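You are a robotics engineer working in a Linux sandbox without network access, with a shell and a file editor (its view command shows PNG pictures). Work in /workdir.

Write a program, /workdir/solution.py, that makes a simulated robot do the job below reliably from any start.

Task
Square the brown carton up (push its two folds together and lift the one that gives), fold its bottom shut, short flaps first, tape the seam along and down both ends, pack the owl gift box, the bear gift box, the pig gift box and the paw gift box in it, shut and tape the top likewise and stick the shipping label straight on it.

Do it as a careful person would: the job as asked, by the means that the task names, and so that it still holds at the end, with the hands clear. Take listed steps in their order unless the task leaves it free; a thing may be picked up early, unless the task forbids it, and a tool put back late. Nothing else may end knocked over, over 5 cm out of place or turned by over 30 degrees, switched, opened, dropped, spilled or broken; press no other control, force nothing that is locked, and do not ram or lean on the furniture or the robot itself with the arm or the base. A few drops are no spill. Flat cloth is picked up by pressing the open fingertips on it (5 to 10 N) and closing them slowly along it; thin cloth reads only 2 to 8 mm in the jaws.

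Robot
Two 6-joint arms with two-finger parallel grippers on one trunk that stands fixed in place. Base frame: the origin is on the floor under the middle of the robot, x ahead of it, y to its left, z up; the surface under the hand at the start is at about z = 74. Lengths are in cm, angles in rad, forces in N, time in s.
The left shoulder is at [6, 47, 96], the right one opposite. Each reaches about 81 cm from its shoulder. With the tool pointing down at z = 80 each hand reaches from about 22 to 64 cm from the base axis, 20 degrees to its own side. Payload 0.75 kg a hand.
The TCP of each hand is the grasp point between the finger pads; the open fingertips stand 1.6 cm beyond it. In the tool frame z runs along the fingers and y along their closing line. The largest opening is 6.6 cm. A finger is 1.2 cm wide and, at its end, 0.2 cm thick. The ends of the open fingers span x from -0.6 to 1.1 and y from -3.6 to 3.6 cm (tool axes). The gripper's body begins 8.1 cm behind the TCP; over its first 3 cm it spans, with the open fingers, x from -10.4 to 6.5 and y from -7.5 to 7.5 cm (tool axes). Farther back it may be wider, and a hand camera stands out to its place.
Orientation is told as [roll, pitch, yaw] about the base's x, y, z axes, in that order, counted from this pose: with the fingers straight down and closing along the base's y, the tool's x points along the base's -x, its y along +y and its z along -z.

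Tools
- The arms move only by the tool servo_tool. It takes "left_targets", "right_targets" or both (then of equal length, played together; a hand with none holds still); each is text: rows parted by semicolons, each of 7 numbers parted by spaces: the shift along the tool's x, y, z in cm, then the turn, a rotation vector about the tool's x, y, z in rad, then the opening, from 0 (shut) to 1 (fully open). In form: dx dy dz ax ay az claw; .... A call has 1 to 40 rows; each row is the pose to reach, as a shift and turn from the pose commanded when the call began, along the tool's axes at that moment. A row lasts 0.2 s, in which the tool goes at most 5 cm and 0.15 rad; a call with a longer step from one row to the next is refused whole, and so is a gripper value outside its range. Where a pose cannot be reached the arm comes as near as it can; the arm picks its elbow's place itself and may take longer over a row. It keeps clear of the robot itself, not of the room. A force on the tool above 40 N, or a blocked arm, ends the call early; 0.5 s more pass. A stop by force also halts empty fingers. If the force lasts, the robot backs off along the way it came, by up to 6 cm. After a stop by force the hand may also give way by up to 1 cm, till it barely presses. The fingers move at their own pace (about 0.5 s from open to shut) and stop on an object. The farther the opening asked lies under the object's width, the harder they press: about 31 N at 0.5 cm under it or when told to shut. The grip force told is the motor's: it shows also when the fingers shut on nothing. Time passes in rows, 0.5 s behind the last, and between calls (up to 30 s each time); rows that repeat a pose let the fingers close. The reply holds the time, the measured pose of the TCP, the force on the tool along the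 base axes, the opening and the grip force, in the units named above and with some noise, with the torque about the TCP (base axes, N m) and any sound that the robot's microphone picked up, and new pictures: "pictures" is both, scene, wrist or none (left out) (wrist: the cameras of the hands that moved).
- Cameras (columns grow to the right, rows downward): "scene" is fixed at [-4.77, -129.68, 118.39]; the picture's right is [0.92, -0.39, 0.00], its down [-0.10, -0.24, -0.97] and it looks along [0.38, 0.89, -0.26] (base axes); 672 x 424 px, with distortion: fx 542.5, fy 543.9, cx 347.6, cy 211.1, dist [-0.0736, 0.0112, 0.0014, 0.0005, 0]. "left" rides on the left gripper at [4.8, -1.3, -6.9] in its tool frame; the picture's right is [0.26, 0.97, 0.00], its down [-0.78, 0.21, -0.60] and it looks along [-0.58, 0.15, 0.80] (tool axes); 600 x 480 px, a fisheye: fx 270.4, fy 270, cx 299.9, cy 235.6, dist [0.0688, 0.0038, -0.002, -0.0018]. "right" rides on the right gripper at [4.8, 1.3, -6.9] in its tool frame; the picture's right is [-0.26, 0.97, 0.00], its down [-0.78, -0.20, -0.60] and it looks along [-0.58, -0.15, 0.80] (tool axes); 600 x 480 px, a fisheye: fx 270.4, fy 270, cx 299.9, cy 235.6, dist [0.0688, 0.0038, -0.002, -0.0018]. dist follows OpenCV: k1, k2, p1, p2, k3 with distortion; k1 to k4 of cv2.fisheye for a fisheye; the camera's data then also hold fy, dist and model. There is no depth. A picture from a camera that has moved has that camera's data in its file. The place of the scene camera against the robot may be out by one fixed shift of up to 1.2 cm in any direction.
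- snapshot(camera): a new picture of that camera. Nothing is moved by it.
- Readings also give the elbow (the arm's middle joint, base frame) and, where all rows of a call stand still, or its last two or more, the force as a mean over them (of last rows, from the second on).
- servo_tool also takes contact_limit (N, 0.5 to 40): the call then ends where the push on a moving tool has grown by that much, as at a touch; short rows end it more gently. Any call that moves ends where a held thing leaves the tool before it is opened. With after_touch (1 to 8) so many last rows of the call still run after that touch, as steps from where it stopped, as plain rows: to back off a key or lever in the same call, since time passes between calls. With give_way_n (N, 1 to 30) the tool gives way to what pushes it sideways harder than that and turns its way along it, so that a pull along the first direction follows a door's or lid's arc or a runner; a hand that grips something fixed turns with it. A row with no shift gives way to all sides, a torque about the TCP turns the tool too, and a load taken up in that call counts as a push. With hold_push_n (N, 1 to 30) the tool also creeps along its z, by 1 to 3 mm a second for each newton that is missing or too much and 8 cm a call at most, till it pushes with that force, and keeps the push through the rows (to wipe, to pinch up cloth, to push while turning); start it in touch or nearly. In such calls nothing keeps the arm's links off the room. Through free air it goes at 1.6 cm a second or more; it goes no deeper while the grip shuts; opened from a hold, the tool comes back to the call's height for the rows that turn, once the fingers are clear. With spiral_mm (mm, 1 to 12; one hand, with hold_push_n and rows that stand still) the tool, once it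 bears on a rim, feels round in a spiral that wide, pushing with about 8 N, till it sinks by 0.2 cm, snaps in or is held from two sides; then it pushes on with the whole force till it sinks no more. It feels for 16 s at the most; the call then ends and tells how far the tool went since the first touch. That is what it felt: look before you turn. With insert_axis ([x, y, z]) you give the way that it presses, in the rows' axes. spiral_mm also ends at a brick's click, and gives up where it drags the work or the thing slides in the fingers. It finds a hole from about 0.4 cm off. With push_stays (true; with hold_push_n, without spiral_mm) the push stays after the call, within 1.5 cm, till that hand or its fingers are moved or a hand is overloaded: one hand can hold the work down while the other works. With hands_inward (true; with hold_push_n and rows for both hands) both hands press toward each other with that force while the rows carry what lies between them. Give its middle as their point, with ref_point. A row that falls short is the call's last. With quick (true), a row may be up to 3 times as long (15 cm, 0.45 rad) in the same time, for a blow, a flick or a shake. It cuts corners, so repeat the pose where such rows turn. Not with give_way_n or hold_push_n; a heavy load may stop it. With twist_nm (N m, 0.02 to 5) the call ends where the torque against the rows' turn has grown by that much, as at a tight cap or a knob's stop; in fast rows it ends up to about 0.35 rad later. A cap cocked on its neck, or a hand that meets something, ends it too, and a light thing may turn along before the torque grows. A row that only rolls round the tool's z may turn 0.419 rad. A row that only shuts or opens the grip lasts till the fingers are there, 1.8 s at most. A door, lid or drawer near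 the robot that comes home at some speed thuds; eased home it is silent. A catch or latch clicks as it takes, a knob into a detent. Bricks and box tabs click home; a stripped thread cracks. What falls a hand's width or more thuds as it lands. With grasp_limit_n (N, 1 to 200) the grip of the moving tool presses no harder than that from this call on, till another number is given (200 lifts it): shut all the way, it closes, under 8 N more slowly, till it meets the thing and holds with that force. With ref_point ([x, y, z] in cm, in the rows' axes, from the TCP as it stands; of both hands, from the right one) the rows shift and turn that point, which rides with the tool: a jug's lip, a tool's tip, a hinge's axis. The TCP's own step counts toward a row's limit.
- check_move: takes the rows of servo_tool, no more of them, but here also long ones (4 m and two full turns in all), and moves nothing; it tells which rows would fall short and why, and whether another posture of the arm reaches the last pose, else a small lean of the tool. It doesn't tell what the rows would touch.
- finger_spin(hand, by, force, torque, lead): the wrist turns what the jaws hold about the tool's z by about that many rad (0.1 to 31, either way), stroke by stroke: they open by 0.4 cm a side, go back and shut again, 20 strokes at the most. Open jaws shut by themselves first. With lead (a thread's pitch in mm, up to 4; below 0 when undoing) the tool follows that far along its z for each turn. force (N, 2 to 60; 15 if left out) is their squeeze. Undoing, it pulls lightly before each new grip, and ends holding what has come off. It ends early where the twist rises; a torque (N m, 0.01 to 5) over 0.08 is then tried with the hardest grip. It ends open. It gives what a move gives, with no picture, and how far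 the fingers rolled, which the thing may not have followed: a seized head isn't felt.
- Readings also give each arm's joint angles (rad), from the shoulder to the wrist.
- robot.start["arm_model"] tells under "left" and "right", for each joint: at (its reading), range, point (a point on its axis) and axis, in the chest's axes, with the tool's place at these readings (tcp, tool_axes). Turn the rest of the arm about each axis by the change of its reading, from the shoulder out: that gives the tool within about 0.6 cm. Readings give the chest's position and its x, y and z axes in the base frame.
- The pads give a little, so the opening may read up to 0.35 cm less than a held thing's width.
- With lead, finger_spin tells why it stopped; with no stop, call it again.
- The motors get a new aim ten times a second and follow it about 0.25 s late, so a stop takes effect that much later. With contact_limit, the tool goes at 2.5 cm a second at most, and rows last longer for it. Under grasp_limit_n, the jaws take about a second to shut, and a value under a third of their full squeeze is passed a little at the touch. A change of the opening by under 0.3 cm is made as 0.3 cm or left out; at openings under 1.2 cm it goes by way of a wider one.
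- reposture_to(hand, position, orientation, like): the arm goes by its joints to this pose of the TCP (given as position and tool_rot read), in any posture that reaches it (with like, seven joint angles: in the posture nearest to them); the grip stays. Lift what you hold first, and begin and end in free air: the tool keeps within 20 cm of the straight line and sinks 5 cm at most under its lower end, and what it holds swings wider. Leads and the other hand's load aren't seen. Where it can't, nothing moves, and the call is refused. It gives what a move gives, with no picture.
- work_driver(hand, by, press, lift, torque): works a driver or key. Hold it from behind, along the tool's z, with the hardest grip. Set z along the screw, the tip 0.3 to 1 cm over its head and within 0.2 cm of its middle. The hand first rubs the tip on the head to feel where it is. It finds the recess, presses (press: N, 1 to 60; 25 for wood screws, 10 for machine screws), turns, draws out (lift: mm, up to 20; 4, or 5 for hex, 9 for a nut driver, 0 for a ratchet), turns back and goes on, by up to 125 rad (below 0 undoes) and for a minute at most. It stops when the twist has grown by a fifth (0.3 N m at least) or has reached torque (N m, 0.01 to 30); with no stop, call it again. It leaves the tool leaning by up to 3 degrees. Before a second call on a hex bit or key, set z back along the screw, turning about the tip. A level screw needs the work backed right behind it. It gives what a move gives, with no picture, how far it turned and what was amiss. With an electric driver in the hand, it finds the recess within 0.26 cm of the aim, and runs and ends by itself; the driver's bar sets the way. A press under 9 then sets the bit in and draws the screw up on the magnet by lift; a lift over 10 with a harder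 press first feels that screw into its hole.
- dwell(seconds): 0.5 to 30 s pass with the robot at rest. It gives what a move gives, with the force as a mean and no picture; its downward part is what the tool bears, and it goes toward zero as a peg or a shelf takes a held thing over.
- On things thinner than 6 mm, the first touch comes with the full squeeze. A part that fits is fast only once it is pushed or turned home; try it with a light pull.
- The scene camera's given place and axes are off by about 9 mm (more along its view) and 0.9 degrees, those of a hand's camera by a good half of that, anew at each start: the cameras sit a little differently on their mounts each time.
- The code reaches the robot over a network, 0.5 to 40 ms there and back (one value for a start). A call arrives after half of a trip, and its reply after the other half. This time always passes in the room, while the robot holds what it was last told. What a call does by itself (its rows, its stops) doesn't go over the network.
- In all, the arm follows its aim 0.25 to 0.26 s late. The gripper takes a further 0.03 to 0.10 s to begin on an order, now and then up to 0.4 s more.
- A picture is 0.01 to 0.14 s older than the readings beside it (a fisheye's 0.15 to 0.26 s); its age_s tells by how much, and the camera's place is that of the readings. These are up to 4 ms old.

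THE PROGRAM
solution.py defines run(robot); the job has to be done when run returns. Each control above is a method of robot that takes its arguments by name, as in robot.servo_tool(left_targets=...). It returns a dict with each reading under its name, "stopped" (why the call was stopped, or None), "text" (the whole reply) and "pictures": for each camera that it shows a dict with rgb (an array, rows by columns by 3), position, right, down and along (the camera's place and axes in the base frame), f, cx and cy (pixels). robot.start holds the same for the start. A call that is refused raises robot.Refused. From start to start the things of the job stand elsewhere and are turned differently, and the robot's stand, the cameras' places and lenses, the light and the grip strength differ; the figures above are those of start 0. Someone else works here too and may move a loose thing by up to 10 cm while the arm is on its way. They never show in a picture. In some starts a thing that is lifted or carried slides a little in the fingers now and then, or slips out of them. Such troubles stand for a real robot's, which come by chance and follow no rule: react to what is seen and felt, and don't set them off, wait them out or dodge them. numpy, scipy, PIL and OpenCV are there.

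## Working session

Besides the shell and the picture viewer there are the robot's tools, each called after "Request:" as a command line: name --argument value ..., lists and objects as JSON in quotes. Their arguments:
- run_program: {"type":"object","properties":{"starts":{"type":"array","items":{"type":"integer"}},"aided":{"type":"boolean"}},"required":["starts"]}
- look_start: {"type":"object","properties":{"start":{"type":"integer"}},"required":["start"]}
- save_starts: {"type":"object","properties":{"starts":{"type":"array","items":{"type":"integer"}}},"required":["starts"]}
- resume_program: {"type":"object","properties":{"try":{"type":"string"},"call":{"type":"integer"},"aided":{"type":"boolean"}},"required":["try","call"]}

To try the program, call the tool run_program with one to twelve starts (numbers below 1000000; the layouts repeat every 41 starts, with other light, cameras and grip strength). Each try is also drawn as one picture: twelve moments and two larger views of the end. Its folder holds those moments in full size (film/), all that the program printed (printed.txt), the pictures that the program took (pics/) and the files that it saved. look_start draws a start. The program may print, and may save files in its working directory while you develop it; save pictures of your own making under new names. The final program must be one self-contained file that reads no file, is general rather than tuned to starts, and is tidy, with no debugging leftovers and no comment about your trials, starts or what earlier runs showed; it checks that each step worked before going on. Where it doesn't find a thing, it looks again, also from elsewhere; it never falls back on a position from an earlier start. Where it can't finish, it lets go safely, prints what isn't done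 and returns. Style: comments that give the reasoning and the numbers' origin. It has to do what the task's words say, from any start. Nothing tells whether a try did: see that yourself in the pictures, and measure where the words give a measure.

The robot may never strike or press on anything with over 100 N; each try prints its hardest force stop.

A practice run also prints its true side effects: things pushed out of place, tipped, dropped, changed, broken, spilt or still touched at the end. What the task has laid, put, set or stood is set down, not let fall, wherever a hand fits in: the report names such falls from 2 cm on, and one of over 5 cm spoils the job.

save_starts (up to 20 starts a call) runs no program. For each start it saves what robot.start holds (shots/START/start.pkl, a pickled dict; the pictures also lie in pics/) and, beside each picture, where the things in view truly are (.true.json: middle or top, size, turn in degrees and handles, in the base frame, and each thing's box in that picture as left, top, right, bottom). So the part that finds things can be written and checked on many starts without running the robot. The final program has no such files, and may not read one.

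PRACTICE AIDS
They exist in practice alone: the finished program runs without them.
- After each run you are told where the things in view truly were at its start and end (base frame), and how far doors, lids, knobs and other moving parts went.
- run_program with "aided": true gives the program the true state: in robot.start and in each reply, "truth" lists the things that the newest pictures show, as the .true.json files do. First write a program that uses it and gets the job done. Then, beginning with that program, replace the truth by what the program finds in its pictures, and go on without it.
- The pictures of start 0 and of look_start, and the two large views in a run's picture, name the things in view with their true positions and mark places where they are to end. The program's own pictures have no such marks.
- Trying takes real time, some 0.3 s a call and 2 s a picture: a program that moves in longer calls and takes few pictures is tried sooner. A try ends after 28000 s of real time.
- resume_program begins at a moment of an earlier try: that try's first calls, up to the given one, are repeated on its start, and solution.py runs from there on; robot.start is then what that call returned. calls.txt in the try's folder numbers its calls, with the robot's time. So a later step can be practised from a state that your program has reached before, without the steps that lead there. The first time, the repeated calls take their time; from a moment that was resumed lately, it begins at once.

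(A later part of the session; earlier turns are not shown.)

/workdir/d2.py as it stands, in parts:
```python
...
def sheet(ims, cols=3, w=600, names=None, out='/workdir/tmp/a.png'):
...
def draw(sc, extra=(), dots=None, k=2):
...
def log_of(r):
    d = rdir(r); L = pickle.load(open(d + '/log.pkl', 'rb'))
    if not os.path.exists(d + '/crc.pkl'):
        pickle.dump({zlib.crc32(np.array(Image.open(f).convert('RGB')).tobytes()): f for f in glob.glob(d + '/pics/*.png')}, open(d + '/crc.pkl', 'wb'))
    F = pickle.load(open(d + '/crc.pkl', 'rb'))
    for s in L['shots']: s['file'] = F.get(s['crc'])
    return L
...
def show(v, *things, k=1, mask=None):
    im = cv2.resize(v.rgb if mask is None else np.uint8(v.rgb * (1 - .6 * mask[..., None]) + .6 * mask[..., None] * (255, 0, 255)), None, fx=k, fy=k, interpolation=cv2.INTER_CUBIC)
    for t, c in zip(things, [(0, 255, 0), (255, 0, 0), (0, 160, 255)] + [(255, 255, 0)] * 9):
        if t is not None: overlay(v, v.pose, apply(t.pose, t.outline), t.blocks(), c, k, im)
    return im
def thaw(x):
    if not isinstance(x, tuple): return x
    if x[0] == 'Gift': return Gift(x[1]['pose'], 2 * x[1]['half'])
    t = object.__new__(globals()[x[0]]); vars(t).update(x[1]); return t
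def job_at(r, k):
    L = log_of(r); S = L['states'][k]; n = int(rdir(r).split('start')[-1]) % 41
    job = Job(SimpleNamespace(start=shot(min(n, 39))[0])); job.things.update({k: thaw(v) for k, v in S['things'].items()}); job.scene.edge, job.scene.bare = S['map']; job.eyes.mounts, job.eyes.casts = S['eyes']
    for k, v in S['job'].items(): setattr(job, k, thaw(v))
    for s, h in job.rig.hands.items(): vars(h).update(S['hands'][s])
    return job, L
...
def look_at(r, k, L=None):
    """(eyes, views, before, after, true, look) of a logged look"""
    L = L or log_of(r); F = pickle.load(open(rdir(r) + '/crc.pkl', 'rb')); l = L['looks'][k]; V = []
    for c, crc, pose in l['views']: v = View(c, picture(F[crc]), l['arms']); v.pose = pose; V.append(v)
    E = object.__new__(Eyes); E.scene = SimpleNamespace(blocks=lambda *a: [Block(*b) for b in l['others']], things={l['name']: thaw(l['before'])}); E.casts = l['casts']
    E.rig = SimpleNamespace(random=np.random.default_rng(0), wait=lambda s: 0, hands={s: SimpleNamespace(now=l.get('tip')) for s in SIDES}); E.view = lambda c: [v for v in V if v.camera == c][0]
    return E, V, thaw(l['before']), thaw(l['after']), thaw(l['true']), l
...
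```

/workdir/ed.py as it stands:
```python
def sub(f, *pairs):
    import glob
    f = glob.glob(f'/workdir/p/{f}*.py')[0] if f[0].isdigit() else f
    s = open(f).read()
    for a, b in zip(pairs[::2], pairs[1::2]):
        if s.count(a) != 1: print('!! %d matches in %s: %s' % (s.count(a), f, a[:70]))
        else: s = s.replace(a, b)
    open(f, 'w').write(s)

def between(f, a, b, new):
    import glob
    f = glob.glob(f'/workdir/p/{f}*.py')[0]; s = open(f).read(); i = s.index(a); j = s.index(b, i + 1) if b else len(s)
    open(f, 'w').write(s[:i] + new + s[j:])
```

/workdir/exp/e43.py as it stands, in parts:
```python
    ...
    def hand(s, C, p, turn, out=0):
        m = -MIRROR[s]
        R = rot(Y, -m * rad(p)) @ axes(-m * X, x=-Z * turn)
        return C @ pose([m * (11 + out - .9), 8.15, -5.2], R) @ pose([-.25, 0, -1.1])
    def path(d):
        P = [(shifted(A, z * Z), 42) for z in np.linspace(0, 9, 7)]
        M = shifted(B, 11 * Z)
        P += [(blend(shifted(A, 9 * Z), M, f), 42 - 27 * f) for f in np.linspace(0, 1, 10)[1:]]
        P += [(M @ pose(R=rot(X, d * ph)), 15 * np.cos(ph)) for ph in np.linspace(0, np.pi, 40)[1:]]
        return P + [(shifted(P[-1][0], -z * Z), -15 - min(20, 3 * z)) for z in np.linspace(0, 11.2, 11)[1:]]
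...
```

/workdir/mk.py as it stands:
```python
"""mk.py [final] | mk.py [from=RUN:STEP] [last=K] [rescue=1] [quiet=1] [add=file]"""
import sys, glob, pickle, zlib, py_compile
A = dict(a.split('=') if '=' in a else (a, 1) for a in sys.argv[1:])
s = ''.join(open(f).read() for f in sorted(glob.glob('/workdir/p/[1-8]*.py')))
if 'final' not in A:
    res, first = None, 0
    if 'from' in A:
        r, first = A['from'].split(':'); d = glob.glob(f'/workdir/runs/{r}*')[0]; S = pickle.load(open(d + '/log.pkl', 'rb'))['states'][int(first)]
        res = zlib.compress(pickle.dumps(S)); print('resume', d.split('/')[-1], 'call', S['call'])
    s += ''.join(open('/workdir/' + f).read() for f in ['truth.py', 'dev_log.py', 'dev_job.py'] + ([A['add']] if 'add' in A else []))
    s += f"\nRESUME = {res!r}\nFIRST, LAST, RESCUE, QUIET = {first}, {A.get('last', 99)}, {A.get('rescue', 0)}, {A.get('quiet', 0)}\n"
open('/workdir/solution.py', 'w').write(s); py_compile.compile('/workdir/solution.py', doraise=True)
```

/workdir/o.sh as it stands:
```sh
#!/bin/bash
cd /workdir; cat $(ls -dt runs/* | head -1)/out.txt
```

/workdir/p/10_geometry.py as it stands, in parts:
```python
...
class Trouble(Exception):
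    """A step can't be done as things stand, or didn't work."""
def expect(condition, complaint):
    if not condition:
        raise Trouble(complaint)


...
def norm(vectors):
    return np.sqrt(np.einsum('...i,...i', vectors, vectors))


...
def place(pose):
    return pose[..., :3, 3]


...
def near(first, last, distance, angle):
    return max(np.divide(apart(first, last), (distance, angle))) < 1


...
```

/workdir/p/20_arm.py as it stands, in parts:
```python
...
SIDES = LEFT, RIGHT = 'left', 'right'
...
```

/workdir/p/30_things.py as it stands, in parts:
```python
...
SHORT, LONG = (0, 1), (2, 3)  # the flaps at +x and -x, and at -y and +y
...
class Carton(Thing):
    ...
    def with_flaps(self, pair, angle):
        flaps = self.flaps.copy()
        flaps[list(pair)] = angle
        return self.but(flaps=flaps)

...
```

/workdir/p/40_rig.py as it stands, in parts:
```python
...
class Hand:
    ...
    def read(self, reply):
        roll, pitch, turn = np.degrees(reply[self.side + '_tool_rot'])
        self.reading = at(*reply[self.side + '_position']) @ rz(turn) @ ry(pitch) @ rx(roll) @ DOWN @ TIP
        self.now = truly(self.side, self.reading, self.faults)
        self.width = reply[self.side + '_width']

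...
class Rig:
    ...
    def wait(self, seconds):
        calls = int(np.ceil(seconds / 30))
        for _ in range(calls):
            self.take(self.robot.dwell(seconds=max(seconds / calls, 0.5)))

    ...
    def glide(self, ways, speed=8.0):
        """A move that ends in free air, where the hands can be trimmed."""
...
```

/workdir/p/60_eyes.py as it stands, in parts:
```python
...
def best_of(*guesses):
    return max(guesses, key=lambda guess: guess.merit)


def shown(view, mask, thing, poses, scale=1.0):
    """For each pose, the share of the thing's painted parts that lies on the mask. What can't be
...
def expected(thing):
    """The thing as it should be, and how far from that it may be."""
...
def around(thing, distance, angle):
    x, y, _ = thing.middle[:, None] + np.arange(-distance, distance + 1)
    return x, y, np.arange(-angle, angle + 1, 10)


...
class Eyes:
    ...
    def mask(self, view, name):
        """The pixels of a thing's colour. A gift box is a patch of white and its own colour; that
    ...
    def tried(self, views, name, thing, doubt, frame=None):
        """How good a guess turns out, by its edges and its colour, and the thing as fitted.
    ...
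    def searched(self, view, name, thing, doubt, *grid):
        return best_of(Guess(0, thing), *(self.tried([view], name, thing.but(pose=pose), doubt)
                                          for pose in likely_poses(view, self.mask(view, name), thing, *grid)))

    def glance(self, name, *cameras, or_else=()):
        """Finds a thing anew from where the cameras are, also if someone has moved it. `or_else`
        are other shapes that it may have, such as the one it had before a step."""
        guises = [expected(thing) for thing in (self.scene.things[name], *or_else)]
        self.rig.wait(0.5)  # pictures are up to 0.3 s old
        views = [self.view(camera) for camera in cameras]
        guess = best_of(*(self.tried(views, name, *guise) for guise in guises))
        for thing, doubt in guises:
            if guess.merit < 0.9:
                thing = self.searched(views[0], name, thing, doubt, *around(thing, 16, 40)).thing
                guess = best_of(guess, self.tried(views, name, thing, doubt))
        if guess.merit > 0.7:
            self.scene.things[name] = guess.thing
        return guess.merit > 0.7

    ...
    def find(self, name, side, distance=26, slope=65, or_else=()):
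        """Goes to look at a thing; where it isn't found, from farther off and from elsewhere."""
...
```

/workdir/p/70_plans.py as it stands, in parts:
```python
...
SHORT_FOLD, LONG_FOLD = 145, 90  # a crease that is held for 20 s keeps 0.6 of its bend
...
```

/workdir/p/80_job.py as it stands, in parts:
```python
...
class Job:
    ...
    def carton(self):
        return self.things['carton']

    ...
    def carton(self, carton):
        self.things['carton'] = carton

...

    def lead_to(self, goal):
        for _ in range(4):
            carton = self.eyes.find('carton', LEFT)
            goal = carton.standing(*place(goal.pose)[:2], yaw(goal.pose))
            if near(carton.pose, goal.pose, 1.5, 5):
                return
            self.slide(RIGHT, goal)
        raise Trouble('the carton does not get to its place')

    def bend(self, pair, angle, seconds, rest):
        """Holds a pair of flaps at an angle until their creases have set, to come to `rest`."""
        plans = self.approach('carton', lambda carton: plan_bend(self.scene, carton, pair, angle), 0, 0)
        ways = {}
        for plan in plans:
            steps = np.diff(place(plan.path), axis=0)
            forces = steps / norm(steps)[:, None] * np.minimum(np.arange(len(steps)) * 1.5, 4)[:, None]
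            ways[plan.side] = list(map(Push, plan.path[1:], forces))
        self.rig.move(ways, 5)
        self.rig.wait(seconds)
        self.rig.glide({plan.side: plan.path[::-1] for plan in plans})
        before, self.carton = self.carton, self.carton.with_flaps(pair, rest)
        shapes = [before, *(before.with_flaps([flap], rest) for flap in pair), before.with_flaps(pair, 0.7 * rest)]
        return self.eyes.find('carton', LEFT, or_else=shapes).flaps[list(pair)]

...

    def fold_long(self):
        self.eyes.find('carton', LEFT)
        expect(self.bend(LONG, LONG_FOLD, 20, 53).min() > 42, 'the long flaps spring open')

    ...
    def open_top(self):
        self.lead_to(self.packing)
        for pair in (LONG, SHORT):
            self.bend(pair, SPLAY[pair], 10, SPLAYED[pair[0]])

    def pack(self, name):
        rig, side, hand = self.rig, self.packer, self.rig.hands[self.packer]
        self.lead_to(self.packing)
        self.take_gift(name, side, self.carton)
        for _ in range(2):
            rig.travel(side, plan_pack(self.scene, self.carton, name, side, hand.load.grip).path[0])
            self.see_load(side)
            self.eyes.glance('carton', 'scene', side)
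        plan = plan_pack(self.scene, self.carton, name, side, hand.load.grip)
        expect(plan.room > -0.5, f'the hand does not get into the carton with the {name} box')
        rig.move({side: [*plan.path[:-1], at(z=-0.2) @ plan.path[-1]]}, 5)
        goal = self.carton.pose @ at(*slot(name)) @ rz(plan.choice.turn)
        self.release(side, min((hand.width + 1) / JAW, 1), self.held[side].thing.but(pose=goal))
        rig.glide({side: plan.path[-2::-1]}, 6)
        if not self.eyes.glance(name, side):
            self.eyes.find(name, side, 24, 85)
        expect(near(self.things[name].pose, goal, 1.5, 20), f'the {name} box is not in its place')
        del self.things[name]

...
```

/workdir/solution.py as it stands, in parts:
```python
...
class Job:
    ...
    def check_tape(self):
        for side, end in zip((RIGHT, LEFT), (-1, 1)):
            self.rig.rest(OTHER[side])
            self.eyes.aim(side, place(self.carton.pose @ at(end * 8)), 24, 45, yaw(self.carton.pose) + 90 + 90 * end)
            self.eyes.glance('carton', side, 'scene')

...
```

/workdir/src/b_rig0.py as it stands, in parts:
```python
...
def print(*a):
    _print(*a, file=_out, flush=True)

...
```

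Request:
resume_program --try "075_start0" --call 136 --aided true

```text
start 0: the program ran to its end; ended at 1061 s after 382 calls; force stops 0; side effects: none; picture: runs/077_start0/film.png
truly, at the start (base frame, cm): owl gift box middle [43.1, 8.4, 76.1], turned -102.0 degrees; brown carton inside top [37.0, -23.0, 82.3], turned -90.0 degrees; bear gift box middle [34.1, 15.7, 75.6], turned -117.0 degrees; pig gift box middle [29.8, 4.2, 75.7], turned 160.0 degrees; paw gift box middle [34.9, -8.5, 75.4], turned 88.0 degrees; shipping label middle [53.5, 1.5, 81.5], turned -90.0 degrees; brown carton back wall middle [41.5, -39.0, 75.1], turned to 178.0 degrees (shut 90.0, open 0.0); brown carton right wall middle [41.5, -42.0, 74.5], turned to 2.0 degrees (shut 90.0, open 0.0); brown carton back bottom flap middle [32.4, -39.0, 75.1], turned to 0.0 degrees (shut 90.0, open 0.0); brown carton back top flap middle [50.6, -39.0, 75.1], turned to 0.0 degrees (shut 90.0, open 0.0); brown carton right bottom flap middle [32.8, -42.0, 74.5], turned to -0.0 degrees (shut 90.0, open 0.0); brown carton right top flap middle [50.2, -42.0, 74.5], turned to -0.0 degrees (shut 90.0, open 0.0); brown carton front bottom flap middle [32.4, -23.0, 74.2], turned to 0.0 degrees (shut 90.0, open 0.0); brown carton left wall middle [41.5, -20.0, 74.8], turned to 2.0 degrees (shut 90.0, open 0.0); brown carton front top flap middle [50.6, -23.0, 74.2], turned to 0.0 degrees (shut 90.0, open 0.0); brown carton left bottom flap middle [32.8, -20.0, 74.8], turned to 0.0 degrees (shut 90.0, open 0.0)
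truly, at the end (base frame, cm): brown carton middle [25.9, 4.9, 79.2], turned 95.0 degrees; owl gift box middle [37.3, 6.1, 76.5], turned 4.0 degrees; bear gift box middle [48.1, 32.0, 75.6], turned -160.0 degrees; pig gift box middle [28.9, 4.9, 76.1], turned 5.0 degrees; paw gift box middle [58.2, 36.5, 75.4], turned 90.0 degrees; shipping label middle [53.5, 1.5, 81.5], turned -90.0 degrees; brown carton right top flap middle [32.9, 18.2, 87.7], turned to -21.1 degrees (shut 90.0, open 0.0); little owl middle [31.5, 41.0, 75.9], turned -90.0 degrees; picket fence middle [39.5, 42.5, 75.9], turned -90.0 degrees; brown carton right wall middle [33.1, 16.8, 79.2], turned to 90.0 degrees (shut 90.0, open 0.0); picket fence middle [47.0, 41.0, 75.9], turned -90.0 degrees; brown carton left top flap middle [35.1, -7.2, 87.6], turned to -23.9 degrees (shut 90.0, open 0.0); brown carton front top flap middle [23.0, 4.7, 87.1], turned to -45.7 degrees (shut 90.0, open 0.0); cottage roof middle [51.0, 55.5, 78.3], turned -90.0 degrees; brown carton back top flap middle [45.1, 6.5, 87.1], turned to -46.0 degrees (shut 90.0, open 0.0); brown carton right bottom flap middle [33.4, 12.7, 74.7], turned to 91.3 degrees (shut 90.0, open 0.0)
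truly, parts that move: brown carton back wall turns from 90 (shut) to 0 (open) degrees: 178 at the start, 45 to 178 on the way, 90 at the end; brown carton right wall turns from 90 (shut) to 0 (open) degrees: 2 at the start, 2 to 135 on the way, 90 at the end; brown carton back bottom flap turns from 90 (shut) to 0 (open) degrees: 0 at the start, -5.6 to 90.6 on the way, 90.4 at the end; brown carton back top flap turns from 90 (shut) to 0 (open) degrees: 0 at the start, -79.5 to 2.6 on the way, -46 at the end; brown carton right bottom flap turns from 90 (shut) to 0 (open) degrees: -0 at the start, -0 to 152.6 on the way, 91.3 at the end; brown carton right top flap turns from 90 (shut) to 0 (open) degrees: -0 at the start, -40.2 to 0.4 on the way, -21.1 at the end; brown carton front bottom flap turns from 90 (shut) to 0 (open) degrees: 0 at the start, -0.4 to 90.6 on the way, 90.4 at the end; brown carton left wall turns from 90 (shut) to 0 (open) degrees: 2 at the start, 2 to 135 on the way, 90 at the end
Could not pack the paw gift box: the paw is not found
Could not pack the paw gift box: the paw is not found
Could not pack the paw gift box: the paw is not found
Not done: pack the paw gift box; pack the bear gift box; fold the short top flaps; fold the long top flaps; tape the top; stick the label on
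```

```bash
cd /workdir && ./o.sh
```

```text
  248 == 3 square the carton up
  281 #3 BAD carton lrs 1.11 err [ 1.  -0.1  0.1 -1.6]
  346 #4 see carton rs 1.00 err [ 0.1  0.1  0.  -0.1] [-1  1 -1  1 -1] true [ 30.9 -27.4  82.4 -94. ] [1 0 0 0 0]
  346 == 4 stand it up
  375 == 5 fold the short bottom flaps
  394    bend/l 0.2 rail-0x22x8@9 lean=8 tilt=0 roll=-180 y=0
  394    bend/r 0.2 finger-0x16x18@9 lean=0 tilt=0 roll=135 y=0
  452    bend/l -0.1 finger-0x16x18@9 lean=8 tilt=0 roll=-180 y=0
  452    bend/r -0.3 finger-0x16x18@9 lean=0 tilt=0 roll=135 y=0
  496 == 6 fold the long bottom flaps
  548 == 7 tape the bottom
  594 #18 grip gun 0.94 [ 0.1  0.   0.   0.3 -0.9 -0.8] roller err [ 0.4  0.5 15.8]
  602 #19 grip gun 1.06 [ 0.1  0.  -0.  -0.1 -0.   0.1] roller err [-0.  -0.1 -0.4]
  654 heard snap
  674 #20 grip gun 0.94 [-0.   0.   0.1  0.2 -0.6  0.2] roller err [0.5 0.4 8.1]
  696 == 8 turn it over
  743 #24 BAD carton ls 0.99 err [ 0.  -0.2 -0.   0.5] [  0   1 -23  -3   0] true [33.3  5.3 84.2 92.8] [ 0  0 26 -2  1]
  756 == 9 open its top
  763 #25 see carton ls 0.93 err [ 0.1  0.  -0.  -0. ] [0 5 0 0 0] true [33.2  5.  84.2 92.6] [ 0  0 17 -2  1]
  804 #27 BAD carton ls 0.98 err [-0.2  0.   0.   0.2] [ 0  1 -1 60  8] true [33.   4.8 84.2 91. ] [  0   0  17 -46 -46]
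  818 #28 BAD carton lrs 0.91 err [-0.1  0.  -0.1  0.5] [ 0  1  0 65  3] true [33.   4.8 84.2 91. ] [  0   0  17 -46 -46]
  845 #29 BAD carton ls 0.99 err [-0.1 -0.1 -0.   0.2] [ 0 -1  1 88 -2] true [32.6  5.2 84.2 91. ] [  0 -21 -24 -46 -46]
  845 == 10 pack the owl gift box
  849 #30 BAD carton ls 0.98 err [-0.1 -0.  -0.   0.3] [ 0 -2  0 88 -2] true [32.6  5.2 84.2 91. ] [  0 -21 -24 -46 -46]
  860 #31 BAD carton rs 0.90 err [-0.2 -0.3 -0.   0.1] [ 0  7  2 89  9] true [32.6  5.2 84.2 90.9] [  0 -21 -24 -46 -46]
  880 #32 BAD carton ls 0.96 err [-0.1 -0.2 -0.  -0.1] [ 0 -1  0 78 -1] true [34.   5.7 84.2 95.2] [  0 -21 -24 -46 -46]
  884    take_gift/l -0.1 other azim=180 lean=28 tilt=0 alon=1
  904 #36 BAD carton sl 0.80 err [-0.3 -0.3  0.1  0.9] [ 1  2  0 60 -2] true [33.9  5.6 84.2 94.6] [  0 -21 -24 -46 -46]
  909 #38 BAD carton sl 0.83 err [-0.1 -0.4  0.1  0.5] [ 1 -2  0 65 -3] true [33.9  5.6 84.2 94.6] [  0 -21 -24 -46 -46]
  923 #39 BAD owl l 0.40 err [-0.4 -0.5  0.2  1.1]
  931 == 11 pack the pig gift box
  934 #41 BAD carton ls 0.98 err [-0.  -0.1  0.   0.2] [ 0  0 -1 88 -2] true [34.   5.6 84.2 94.9] [  0 -21 -24 -46 -46]
  942    take_gift/l -0.5 other azim=0 lean=20 tilt=0 alon=0
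  961 #45 BAD carton sl 0.84 err [-0.2  0.1 -0.   0.3] [ 0  4 -1 83  0] true [34.   5.6 84.2 94.9] [  0 -21 -24 -46 -46]
  966 #47 BAD carton sl 0.85 err [-0.2  0.  -0.   0.4] [-1  4 -1 84 -1] true [34.   5.6 84.2 94.9] [  0 -21 -24 -46 -46]
  980 == 12 pack the paw gift box
  983 #49 BAD carton ls 0.86 err [-0.2 -0.2 -0.1  0.4] [ 0 -4 -4 79  8] true [34.   5.6 84.2 94.9] [  0 -21 -24 -46 -46]
  994 #50 BAD paw ls 0.62 err [-0.2 -0.5  0.   0. ]
  997 #51 BAD paw ls 0.60 err [-0.2 -0.5  0.   0. ]
 1000 #52 BAD paw ls 0.62 err [-0.2 -0.5  0.   0. ]
 1004 #53 BAD paw ls 0.59 err [-0.2 -0.5  0.   0. ]
 1007 #54 BAD paw ls 0.62 err [-0.2 -0.5  0.   0. ]
 1007 TROUBLE the paw is not found < pack:2187 take_gift:1915 approach:2439 approach:1850
 1009 == 12 pack the paw gift box
 1013 #55 BAD carton ls 0.98 err [-0.2 -0.3 -0.1  0.2] [ 0 -1 -1 62  1] true [34.1  5.7 84.2 95.2] [  0 -21 -24 -46 -46]
 1018 #56 BAD paw ls 0.63 err [-0.2 -0.5  0.   0. ]
 1022 #57 BAD paw ls 0.57 err [-0.2 -0.5  0.   0. ]
 1025 #58 BAD paw ls 0.59 err [-0.2 -0.5  0.   0. ]
 1028 #59 BAD paw ls 0.58 err [-0.2 -0.5  0.   0. ]
 1031 #60 BAD paw ls 0.58 err [-0.2 -0.5  0.   0. ]
 1031 TROUBLE the paw is not found < pack:2187 take_gift:1915 approach:2439 approach:1850
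 1034 == 12 pack the paw gift box
 1038 #61 BAD carton ls 0.99 err [-0.2 -0.3 -0.   0.2] [ 0 -1 -1 70  1] true [34.1  5.7 84.2 95.2] [  0 -21 -24 -46 -46]
 1043 #62 BAD paw ls 0.62 err [-0.2 -0.5  0.   0. ]
 1046 #63 BAD paw ls 0.59 err [-0.2 -0.5  0.   0. ]
 1049 #64 BAD paw ls 0.61 err [-0.2 -0.5  0.   0. ]
 1053 #65 BAD paw ls 0.60 err [-0.2 -0.5  0.   0. ]
 1056 #66 BAD paw ls 0.62 err [-0.2 -0.5  0.   0. ]
 1056 TROUBLE the paw is not found < pack:2187 take_gift:1915 approach:2439 approach:1850
 1061 real 873 s, 247 calls, 135 pictures
```

```bash
cd /workdir && export OMP_NUM_THREADS=1 OPENBLAS_NUM_THREADS=1 && cat p/55_fit.py && cat > tmp/t.py <<'E'
exec(open('/workdir/d2.py').read())
ims=[]
for k,name in ((27,'carton'),(39,'owl'),(50,'paw'),(51,'paw'),(53,'paw')):
    E,V,b,a,t,l=look_at(77,k); v=V[0]; ims.append(show(v,a,t,mask=None if name=='carton' else .5*E.mask(v,name))[::-1,::-1])
    print(k,[round(E.tried([v],name,*expected(t)).merit,2) for v in V], shown(v,E.mask(v,name),t,t.pose))
job,_=job_at(77,10); ims.append(draw(job.scene,k=4))
sheet(ims,3,500)
E
python3 tmp/t.py
```

```text
# ---- Fitting an outline to a picture's edges

def hidden(eye, points, blocks):
    """Which points lie behind a block. Blocks are shrunk a little, not to hide their own edges."""
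    behind = np.zeros(len(points), bool)
    for block in blocks:
        start, *ends = apply(inv(block.pose), np.vstack([eye, points]))
        half = np.maximum(block.half - 0.25, 0.001)
        low, high = ((sign * half - start) / (ends - start + 1e-9) for sign in (-1, 1))
        enter, leave = np.minimum(low, high).max(1), np.maximum(low, high).min(1)
        behind |= (0 < enter) & (enter < leave) & (enter < 1 - 0.5 / norm(ends - start))
    return behind


def edges_across(view, pixels, tangents, reach):
    """For each point of an outline and each pixel's step across it, how surely there is an edge
    that runs the same way. A faint crease counts nearly as much as a stark edge."""
    normals = tangents[:, ::-1] * (1, -1)
    grid = (pixels + np.multiply.outer(np.arange(-reach, reach + 1), normals)
            + np.multiply.outer(vec(-3, -1, 1, 3), tangents)[:, None])
    du, dv = (view.sample(slope, grid).mean(0) for slope in view.slopes)
    across, along = (norm(du * way[:, :1] + dv * way[:, 1:]).T for way in (normals, tangents))
    peaks = (across == ndimage.maximum_filter1d(across, 3)) & (view.sample(view.clear, grid[1]).T > 0.5)
    return peaks * np.maximum(across ** 3 - 5 * across * along ** 2, 0) / (across ** 3 + 1)


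def settle(edges, levers, weights, so_far, starts, blurs):
    """Lets each start climb to where most points lie on edges, first on blurred ones. `levers`
    tell how far the unknowns, which are scaled to a spread of 1, move each point across its edge.
    Where edges are dense, as in print, meeting one proves little."""
    reach, points = edges.shape[1] // 2, np.arange(len(edges))
    clutter = 0.12 + 2.5 * ndimage.gaussian_filter1d(edges, 10, mode='constant')
    for blur in blurs:
        gain = np.log1p(ndimage.gaussian_filter1d(edges / clutter, blur, mode='constant') * 2.5 * blur)
        gain[:, [0, 1, -2, -1]] = 0
        pull = np.gradient(gain, axis=1)
        ease = inv(levers.T * weights @ levers / blur ** 2 + np.eye(starts.shape[1]))
        for _ in range(8):
            steps = np.clip(np.rint(starts @ levers.T).astype(int) + reach, 0, 2 * reach)
            starts = starts + 1.5 * (pull[points, steps] * weights @ levers - so_far - starts) @ ease
    return starts[np.argmax(gain[points, steps] @ weights - norm(so_far + starts) ** 2 / 2)]


class Sight:
    """The dashes of a thing's outline that a picture shows, if it was taken from `pose`.
    `others` are further blocks that may hide them."""

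    def __init__(self, view, pose, thing, others):
        dashes = apply(thing.pose, thing.outline.reshape(-1, 3)).reshape(-1, 2, 3)
        pixels = view.project(dashes.mean(1), pose)
        facing = ~hidden(place(pose), dashes.mean(1), others + thing.blocks())
        seen = facing & (view.sample(view.clear, pixels) > 0.5)
        spans = (view.project(dashes[:, 1], pose) - view.project(dashes[:, 0], pose))[seen]
        self.view, self.share = view, seen.sum() / max(facing.sum(), 1)
        self.seen, self.pixels = seen, pixels[seen]
        self.tangents = spans / np.maximum(norm(spans), 1e-6)[:, None]
        # Neighbouring dashes err alike, so only about every 4 cm or 20 pixels tell something new.
        self.weights = np.minimum(norm(spans) / 20, norm(dashes[:, 1] - dashes[:, 0])[seen] / 4)

    def shifts(self, pose, thing):
        """By how many pixels each dash moves across itself if camera and thing are so instead."""
        pixels = self.view.project(apply(thing.pose, thing.outline.mean(1)[self.seen]), pose)
        return ((pixels - self.pixels) * self.tangents[:, ::-1] * (1, -1)).sum(1)


def slopes(function, values):
    return np.transpose([function(values + 0.01 * unit) for unit in np.eye(len(values))]
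                        - function(values)) / 0.01


def fit_outline(view, model, others, mean, spread, random):
    """Improves a Gaussian belief by one picture. `model` gives, for values of the unknowns, the
    camera's pose and the thing.

    Returns the new mean and covariance, the share of the outline that is in sight, and the share
    of that which lies on edges.
    """
    root, change = np.linalg.cholesky(spread + 1e-10 * np.eye(len(mean))), np.zeros(len(mean))
    for reach, blurs, count in ((48, (7, 4, 2.5, 1.5), 200), (24, (4, 2.5, 1.5), 80), (10, (1.3,), 1)):
        sight = Sight(view, *model(mean + root @ change), others)
        if len(sight.pixels) < 8:
            return mean, spread, 0, 0
        levers = slopes(lambda change: sight.shifts(*model(mean + root @ change)), change)
        edges = edges_across(view, sight.pixels, sight.tangents, reach)
        starts = random.normal(size=(count, len(mean))) * np.linspace(0, reach / 40, count)[:, None]
        step = settle(edges, levers, sight.weights, change, starts, blurs)
        change = change + step
    steps = np.clip(np.rint(levers @ step).astype(int) + reach, 0, 2 * reach)
    met = ndimage.maximum_filter1d(edges, 5)[np.arange(len(edges)), steps]
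    left = inv(levers.T * sight.weights * met @ levers / 1.5 ** 2 + np.eye(len(mean)))
    return mean + root @ change, root @ left @ root.T, sight.share, np.average(met, weights=sight.weights)


27 [np.float64(1.0), np.float64(0.93)] 0.82962644
39 [np.float64(0.37)] 0.4237237
50 [np.float64(1.06), np.float64(0.14)] 0.9999697
51 [np.float64(1.02), np.float64(0.13)] 0.9995794
53 [np.float64(1.0), np.float64(0.13)] 0.9735558Traceback (most recent call last):
  File "/workdir/tmp/t.py", line 6, in <module>
    job,_=job_at(77,10); ims.append(draw(job.scene,k=4))
          ~~~~~~^^^^^^^
  File "<string>", line 109, in job_at
  File "/workdir/p/80_job.py", line 20, in __init__
    self.held, self.troubles = {}, (Trouble, robot.Refused)
                                             ^^^^^^^^^^^^^
AttributeError: 'types.SimpleNamespace' object has no attribute 'Refused'
```

View /workdir/tmp/a.png

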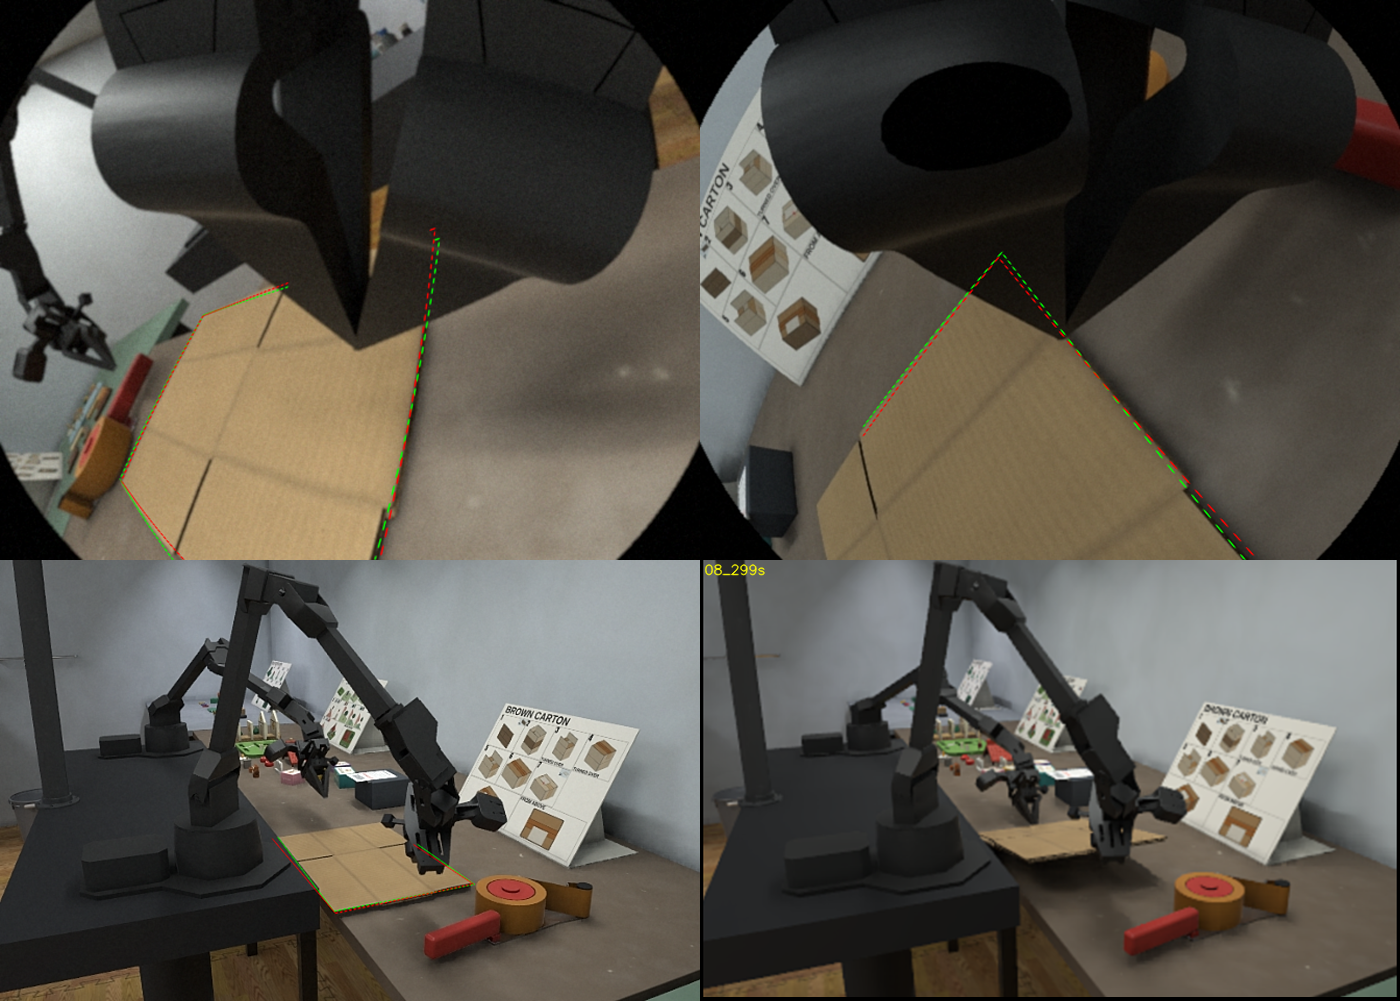

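```bash
cd /workdir && export OMP_NUM_THREADS=1 OPENBLAS_NUM_THREADS=1 && sed -i 's/Job(SimpleNamespace(start=/Job(SimpleNamespace(Refused=KeyError, start=/' d2.py && cat > tmp/t.py <<'E'
exec(open('/workdir/d2.py').read())
L=log_of(77)
for k in range(6,18):
    l=L['looks'][k]
    if l['name']=='carton': print(k,int(l['t']),thaw(l['after']).flaps.round(),thaw(l['true']).flaps.round(), round(thaw(l['true']).skew),end='; ')
prev=0
for rep,h in L['calls']:
    if rep['t']-prev>9.9 and np.any(h[LEFT][2]) and np.any(h[RIGHT][2]): print('\n',rep['t'],[(place(h[s][1]-h[s][0])).round(1) for s in SIDES],end='')
    prev=rep['t']
job,_=job_at(77,10)
E,V,b,a,t,l=look_at(77,39); v=V[0]
sheet([draw(job.scene,k=4),show(v,a,t)[::-1,::-1]],2,560)
E
python3 tmp/t.py
```

```text
6 383 [ 1. -3. -1. -4.] [-0.  0.  0. -0.] 0; 7 394 [ 1.  0. -1. -4.] [-0.  0.  0. -0.] 0; 8 439 [84. 95.  1. -1.] [93. 92. -0. -0.] -1; 9 452 [85. 90. -1. -0.] [93. 92. -0. -0.] -1; 10 495 [89. 94.  1. -0.] [93. 92. -0. -0.] -1; 11 500 [90. 95.  1. -0.] [93. 92. -0. -0.] -1; 12 510 [93. 94. -1. -0.] [93. 92. -0. -0.] -1; 13 548 [87. 90. 55. 54.] [93. 92. 53. 53.] 0; 16 583 [91. 95. 54. 53.] [93. 92. 53. 53.] 0; 17 590 [90. 90. 90. 91.] [93. 93. 90. 90.] 0; 
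 426.7 [array([ 0.1,  0.3, -0.2]), array([-0. ,  0.4, -0.3])]
 484.8 [array([0.4, 0. , 0. ]), array([-0.3,  0.4,  0.2])]
 538.1 [array([ 0.1, -0.2,  0.5]), array([0.3, 0.1, 0.5])]
 791.0 [array([ 0. , -0.3, -0.1]), array([ 0.2, -0.1, -0.4])]
 834.1 [array([-0.3,  0.2,  0.2]), array([ 0.2, -0.3, -0.1])]
```

View /workdir/tmp/a.png

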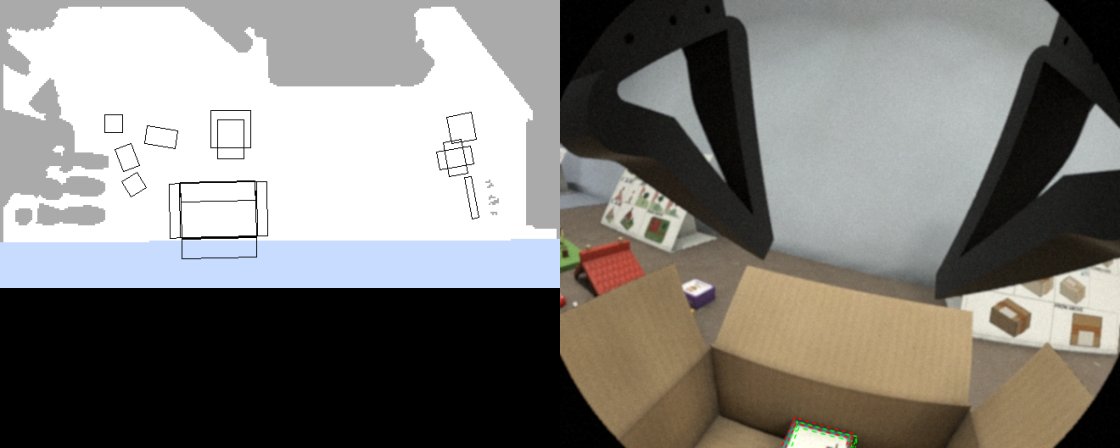

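```bash
cd /workdir && cat > tmp/e.py <<'E'
from ed import *
sub('60',"""        guess = best_of(*(self.tried(views, name, *guise) for guise in guises))
        for thing, doubt in guises:
            if guess.merit < 0.9:
                thing = self.searched(views[0], name, thing, doubt, *around(thing, 16, 40)).thing
                guess = best_of(guess, self.tried(views, name, thing, doubt))
""","""        guess = best_of(*(self.tried(views, name, *guise) for guise in guises))
        for thing, doubt in guises:
            if guess.merit < 0.9:  # from the other cameras it may be hidden by something foreign
                alone = best_of(self.tried(views[:1], name, thing, doubt),
                                self.searched(views[0], name, thing, doubt, *around(thing, 16, 40)))
                guess = best_of(guess, self.tried(views, name, alone.thing, doubt),
                                alone._replace(merit=alone.merit - 0.15))
""")
between('80',"        self.rig.wait(seconds)\n","    def fold_long",'''        expect(all(norm(hand.miss) < 2 for hand in self.rig.hands.values()), 'a flap is jammed')
        self.rig.wait(seconds)
        self.rig.glide({plan.side: plan.path[::-1] for plan in plans})
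        self.carton = self.carton.with_flaps(pair, rest)
        return self.eyes.find('carton', LEFT).flaps[list(pair)].mean()

    def fold_short(self):
        """The long flaps jam on short ones that stand more than about 6 degrees open."""
        self.lead_to(self.taping)
        for more in (0, 6, 12):
            if self.bend(SHORT, SHORT_FOLD + more, 25, 90) > 85:
                return
        raise Trouble('the short flaps spring open')

''')
sub('80',"20, 53).min() > 42","20, 53) > 42","def lead_to(self, goal):","def lead_to(self, goal, within=1.5):","if near(carton.pose, goal.pose, 1.5, 5):","if near(carton.pose, goal.pose, within, 3.3 * within):",
"        self.lead_to(self.packing)\n        self.take_gift","        self.lead_to(self.packing, 3)\n        self.take_gift","self.eyes.glance('carton', 'scene', side)","self.eyes.glance('carton', side, 'scene')")
E
PYTHONPATH=. python3 tmp/e.py && python3 mk.py from=077:9 quiet=1
```

```text
resume 077_start0 call 328
```

Request:
resume_program --try "077_start0" --call 328 --aided true

```text
start 0: the program ran to its end; ended at 1359 s after 306 calls; force stops 0; side effects: none; picture: runs/078_start0/film.png
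truly, at the start (base frame, cm): owl gift box middle [43.1, 8.4, 76.1], turned -102.0 degrees; brown carton inside top [37.0, -23.0, 82.3], turned -90.0 degrees; bear gift box middle [34.1, 15.7, 75.6], turned -117.0 degrees; pig gift box middle [29.8, 4.2, 75.7], turned 160.0 degrees; paw gift box middle [34.9, -8.5, 75.4], turned 88.0 degrees; shipping label middle [53.5, 1.5, 81.5], turned -90.0 degrees; brown carton back wall middle [41.5, -39.0, 75.1], turned to 178.0 degrees (shut 90.0, open 0.0); brown carton right wall middle [41.5, -42.0, 74.5], turned to 2.0 degrees (shut 90.0, open 0.0); brown carton back bottom flap middle [32.4, -39.0, 75.1], turned to 0.0 degrees (shut 90.0, open 0.0); brown carton back top flap middle [50.6, -39.0, 75.1], turned to 0.0 degrees (shut 90.0, open 0.0); brown carton right bottom flap middle [32.8, -42.0, 74.5], turned to -0.0 degrees (shut 90.0, open 0.0); brown carton right top flap middle [50.2, -42.0, 74.5], turned to -0.0 degrees (shut 90.0, open 0.0); brown carton front bottom flap middle [32.4, -23.0, 74.2], turned to 0.0 degrees (shut 90.0, open 0.0); brown carton left wall middle [41.5, -20.0, 74.8], turned to 2.0 degrees (shut 90.0, open 0.0); brown carton front top flap middle [50.6, -23.0, 74.2], turned to 0.0 degrees (shut 90.0, open 0.0); brown carton left bottom flap middle [32.8, -20.0, 74.8], turned to 0.0 degrees (shut 90.0, open 0.0)
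truly, at the end (base frame, cm): brown carton middle [28.6, -16.8, 79.2], turned 137.0 degrees; owl gift box middle [35.5, -9.1, 76.4], turned 46.0 degrees; bear gift box middle [35.6, -8.4, 80.1], turned -134.0 degrees; paw gift box middle [30.6, -14.6, 79.1], turned -43.0 degrees; shipping label middle [53.5, 1.5, 81.5], turned -90.0 degrees; brown carton front top flap middle [30.2, -15.1, 87.6], turned to 34.7 degrees (shut 90.0, open 0.0); little owl middle [31.5, 41.0, 75.9], turned -90.0 degrees; picket fence middle [39.5, 42.5, 75.9], turned -90.0 degrees; brown carton left top flap middle [39.4, -15.7, 83.6], turned to 94.6 degrees (shut 90.0, open 0.0); brown carton left wall middle [42.4, -18.4, 79.2], turned to 89.9 degrees (shut 90.0, open 0.0); cottage roof middle [51.0, 55.5, 78.3], turned -90.0 degrees; brown carton right top flap middle [28.9, -6.0, 83.5], turned to 96.4 degrees (shut 90.0, open 0.0); brown carton left bottom flap middle [39.4, -15.7, 74.5], turned to 89.7 degrees (shut 90.0, open 0.0); brown carton back top flap middle [40.9, -3.5, 87.9], turned to -26.8 degrees (shut 90.0, open 0.0); brown carton back wall middle [39.7, -4.8, 79.2], turned to 90.1 degrees (shut 90.0, open 0.0); red tape gun middle [45.6, -66.2, 76.9], turned 13.0 degrees
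truly, parts that move: brown carton back wall turns from 90 (shut) to 0 (open) degrees: 178 at the start, 45 to 178 on the way, 90.1 at the end; brown carton right wall turns from 90 (shut) to 0 (open) degrees: 2 at the start, 2 to 135 on the way, 89.9 at the end; brown carton back bottom flap turns from 90 (shut) to 0 (open) degrees: 0 at the start, -5.6 to 90.6 on the way, 90 at the end; brown carton back top flap turns from 90 (shut) to 0 (open) degrees: 0 at the start, -80.1 to 2.6 on the way, -26.8 at the end; brown carton right bottom flap turns from 90 (shut) to 0 (open) degrees: -0 at the start, -0 to 152.6 on the way, 89.7 at the end; brown carton right top flap turns from 90 (shut) to 0 (open) degrees: -0 at the start, -43.7 to 157.9 on the way, 96.4 at the end; brown carton front bottom flap turns from 90 (shut) to 0 (open) degrees: 0 at the start, -0.4 to 90.6 on the way, 90 at the end; brown carton left wall turns from 90 (shut) to 0 (open) degrees: 2 at the start, 2 to 135 on the way, 89.9 at the end
Could not tape the top: the left hand met no surface where expected
Could not tape the top: the left hand met no surface where expected
Could not tape the top: the left hand met no surface where expected
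Not done: tape the top; stick the label on
```

```bash
cd /workdir && ./o.sh
```

```text
  756 == 9 open its top
  763 #0 see carton ls 0.90 err [ 0.  -0.1 -0.   0.6] [ 0  0  0 -1 -2] true [33.2  5.  84.2 92.6] [ 0  0 17 -2  1]
  844 == 10 pack the owl gift box
  875 #9 BAD carton ls 0.78 err [-1.6 -0.3  0.  -0.1] [  0   0 -10  -1   3] true [32.5  4.6 84.2 92.6] [  0 -24 -22 -46 -45]
  879 #11 BAD carton ls 0.51 err [-1.6 -0.3  0.  -0.1] [  0   0 -10  -1   3] true [32.5  4.6 84.2 92.6] [  0 -24 -22 -46 -45]
  893 == 11 pack the pig gift box
  895 #13 see carton ls 1.02 err [-0.1 -0.1  0.   0.4] [ 0 -1 -2  6  0] true [32.5  4.6 84.2 92.6] [  0 -24 -22 -46 -45]
  902    take_gift/l 0.1 finger-7x5x3@2 azim=0 lean=28 tilt=0 alon=0
  938 #20 BAD pig l 0.60 err [-0.7  0.2 -1.1 -1.1]
  942 #21 BAD pig ls 0.54 err [-0.7  0.2 -1.1 -1.1]
  945 #22 BAD pig ls 0.81 err [ 0.5  0.5 -1.1 -0.4]
  945 == 12 pack the paw gift box
  993 == 13 pack the bear gift box
 1038 == 14 fold the short top flaps
 1048 #40 see carton rs 0.94 err [-0.  -0.1  0.   0.1] [0 4 1 0 2] true [32.4  4.6 84.2 93. ] [  0 -24 -22 -46 -45]
 1122 #43 see carton ls 1.01 err [-0.1 -0.1  0.1 -0.1] [ 0 -2  3  0  2] true [ 35.8  -7.6  84.2 142.1] [  0  96  96 -46 -45]
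 1122 == 15 fold the long top flaps
 1185 #46 BAD carton ls 0.88 err [-0.2 -0.   0.1  0.5] [  1  -3   1 108  -1] true [ 36.3 -11.4  84.2 130.1] [  0  95  95 -26  24]
 1185 == 16 tape the top
 1218 #49 BAD carton ls 0.91 err [ 0.  -0.3  0.   0.1] [  0  -7   3 116   0] true [ 36.4 -11.4  84.2 130.6] [  0  95  95 -26  24]
 1224 TROUBLE the left hand met no surface where expected < tape:2128 press:2450 press:772
 1238 #50 grip gun 0.96 [ 0.1  0.   0.1  0.5 -2.1 -0.6] roller err [0.3 0.3 7.6]
 1245 == 16 tape the top
 1268 #53 BAD carton ls 0.89 err [-0.1 -0.1 -0.  -0.1] [  0  -1   1 117   1] true [ 35.8 -11.4  84.2 132.5] [  0  96  95 -27  35]
 1276 TROUBLE the left hand met no surface where expected < tape:2128 press:2450 press:772
 1290 #54 grip gun 0.90 [-0.1  0.   0.1  0.7 -0.1  1.2] roller err [0.3 0.2 8. ]
 1297 == 16 tape the top
 1321 #57 BAD carton ls 0.91 err [ 0.1 -0.3 -0.  -0.1] [ -1   0   2 118   0] true [ 34.8 -11.   84.2 133.9] [  0  96  95 -26  29]
 1326 TROUBLE the left hand met no surface where expected < tape:2128 press:2450 press:772
 1340 #58 grip gun 0.91 [-0.   0.   0.1 -0.6 -0.1  0.6] roller err [ 0.3 -0.1  8.3]
 1359 real 1134 s, 200 calls, 106 pictures
```

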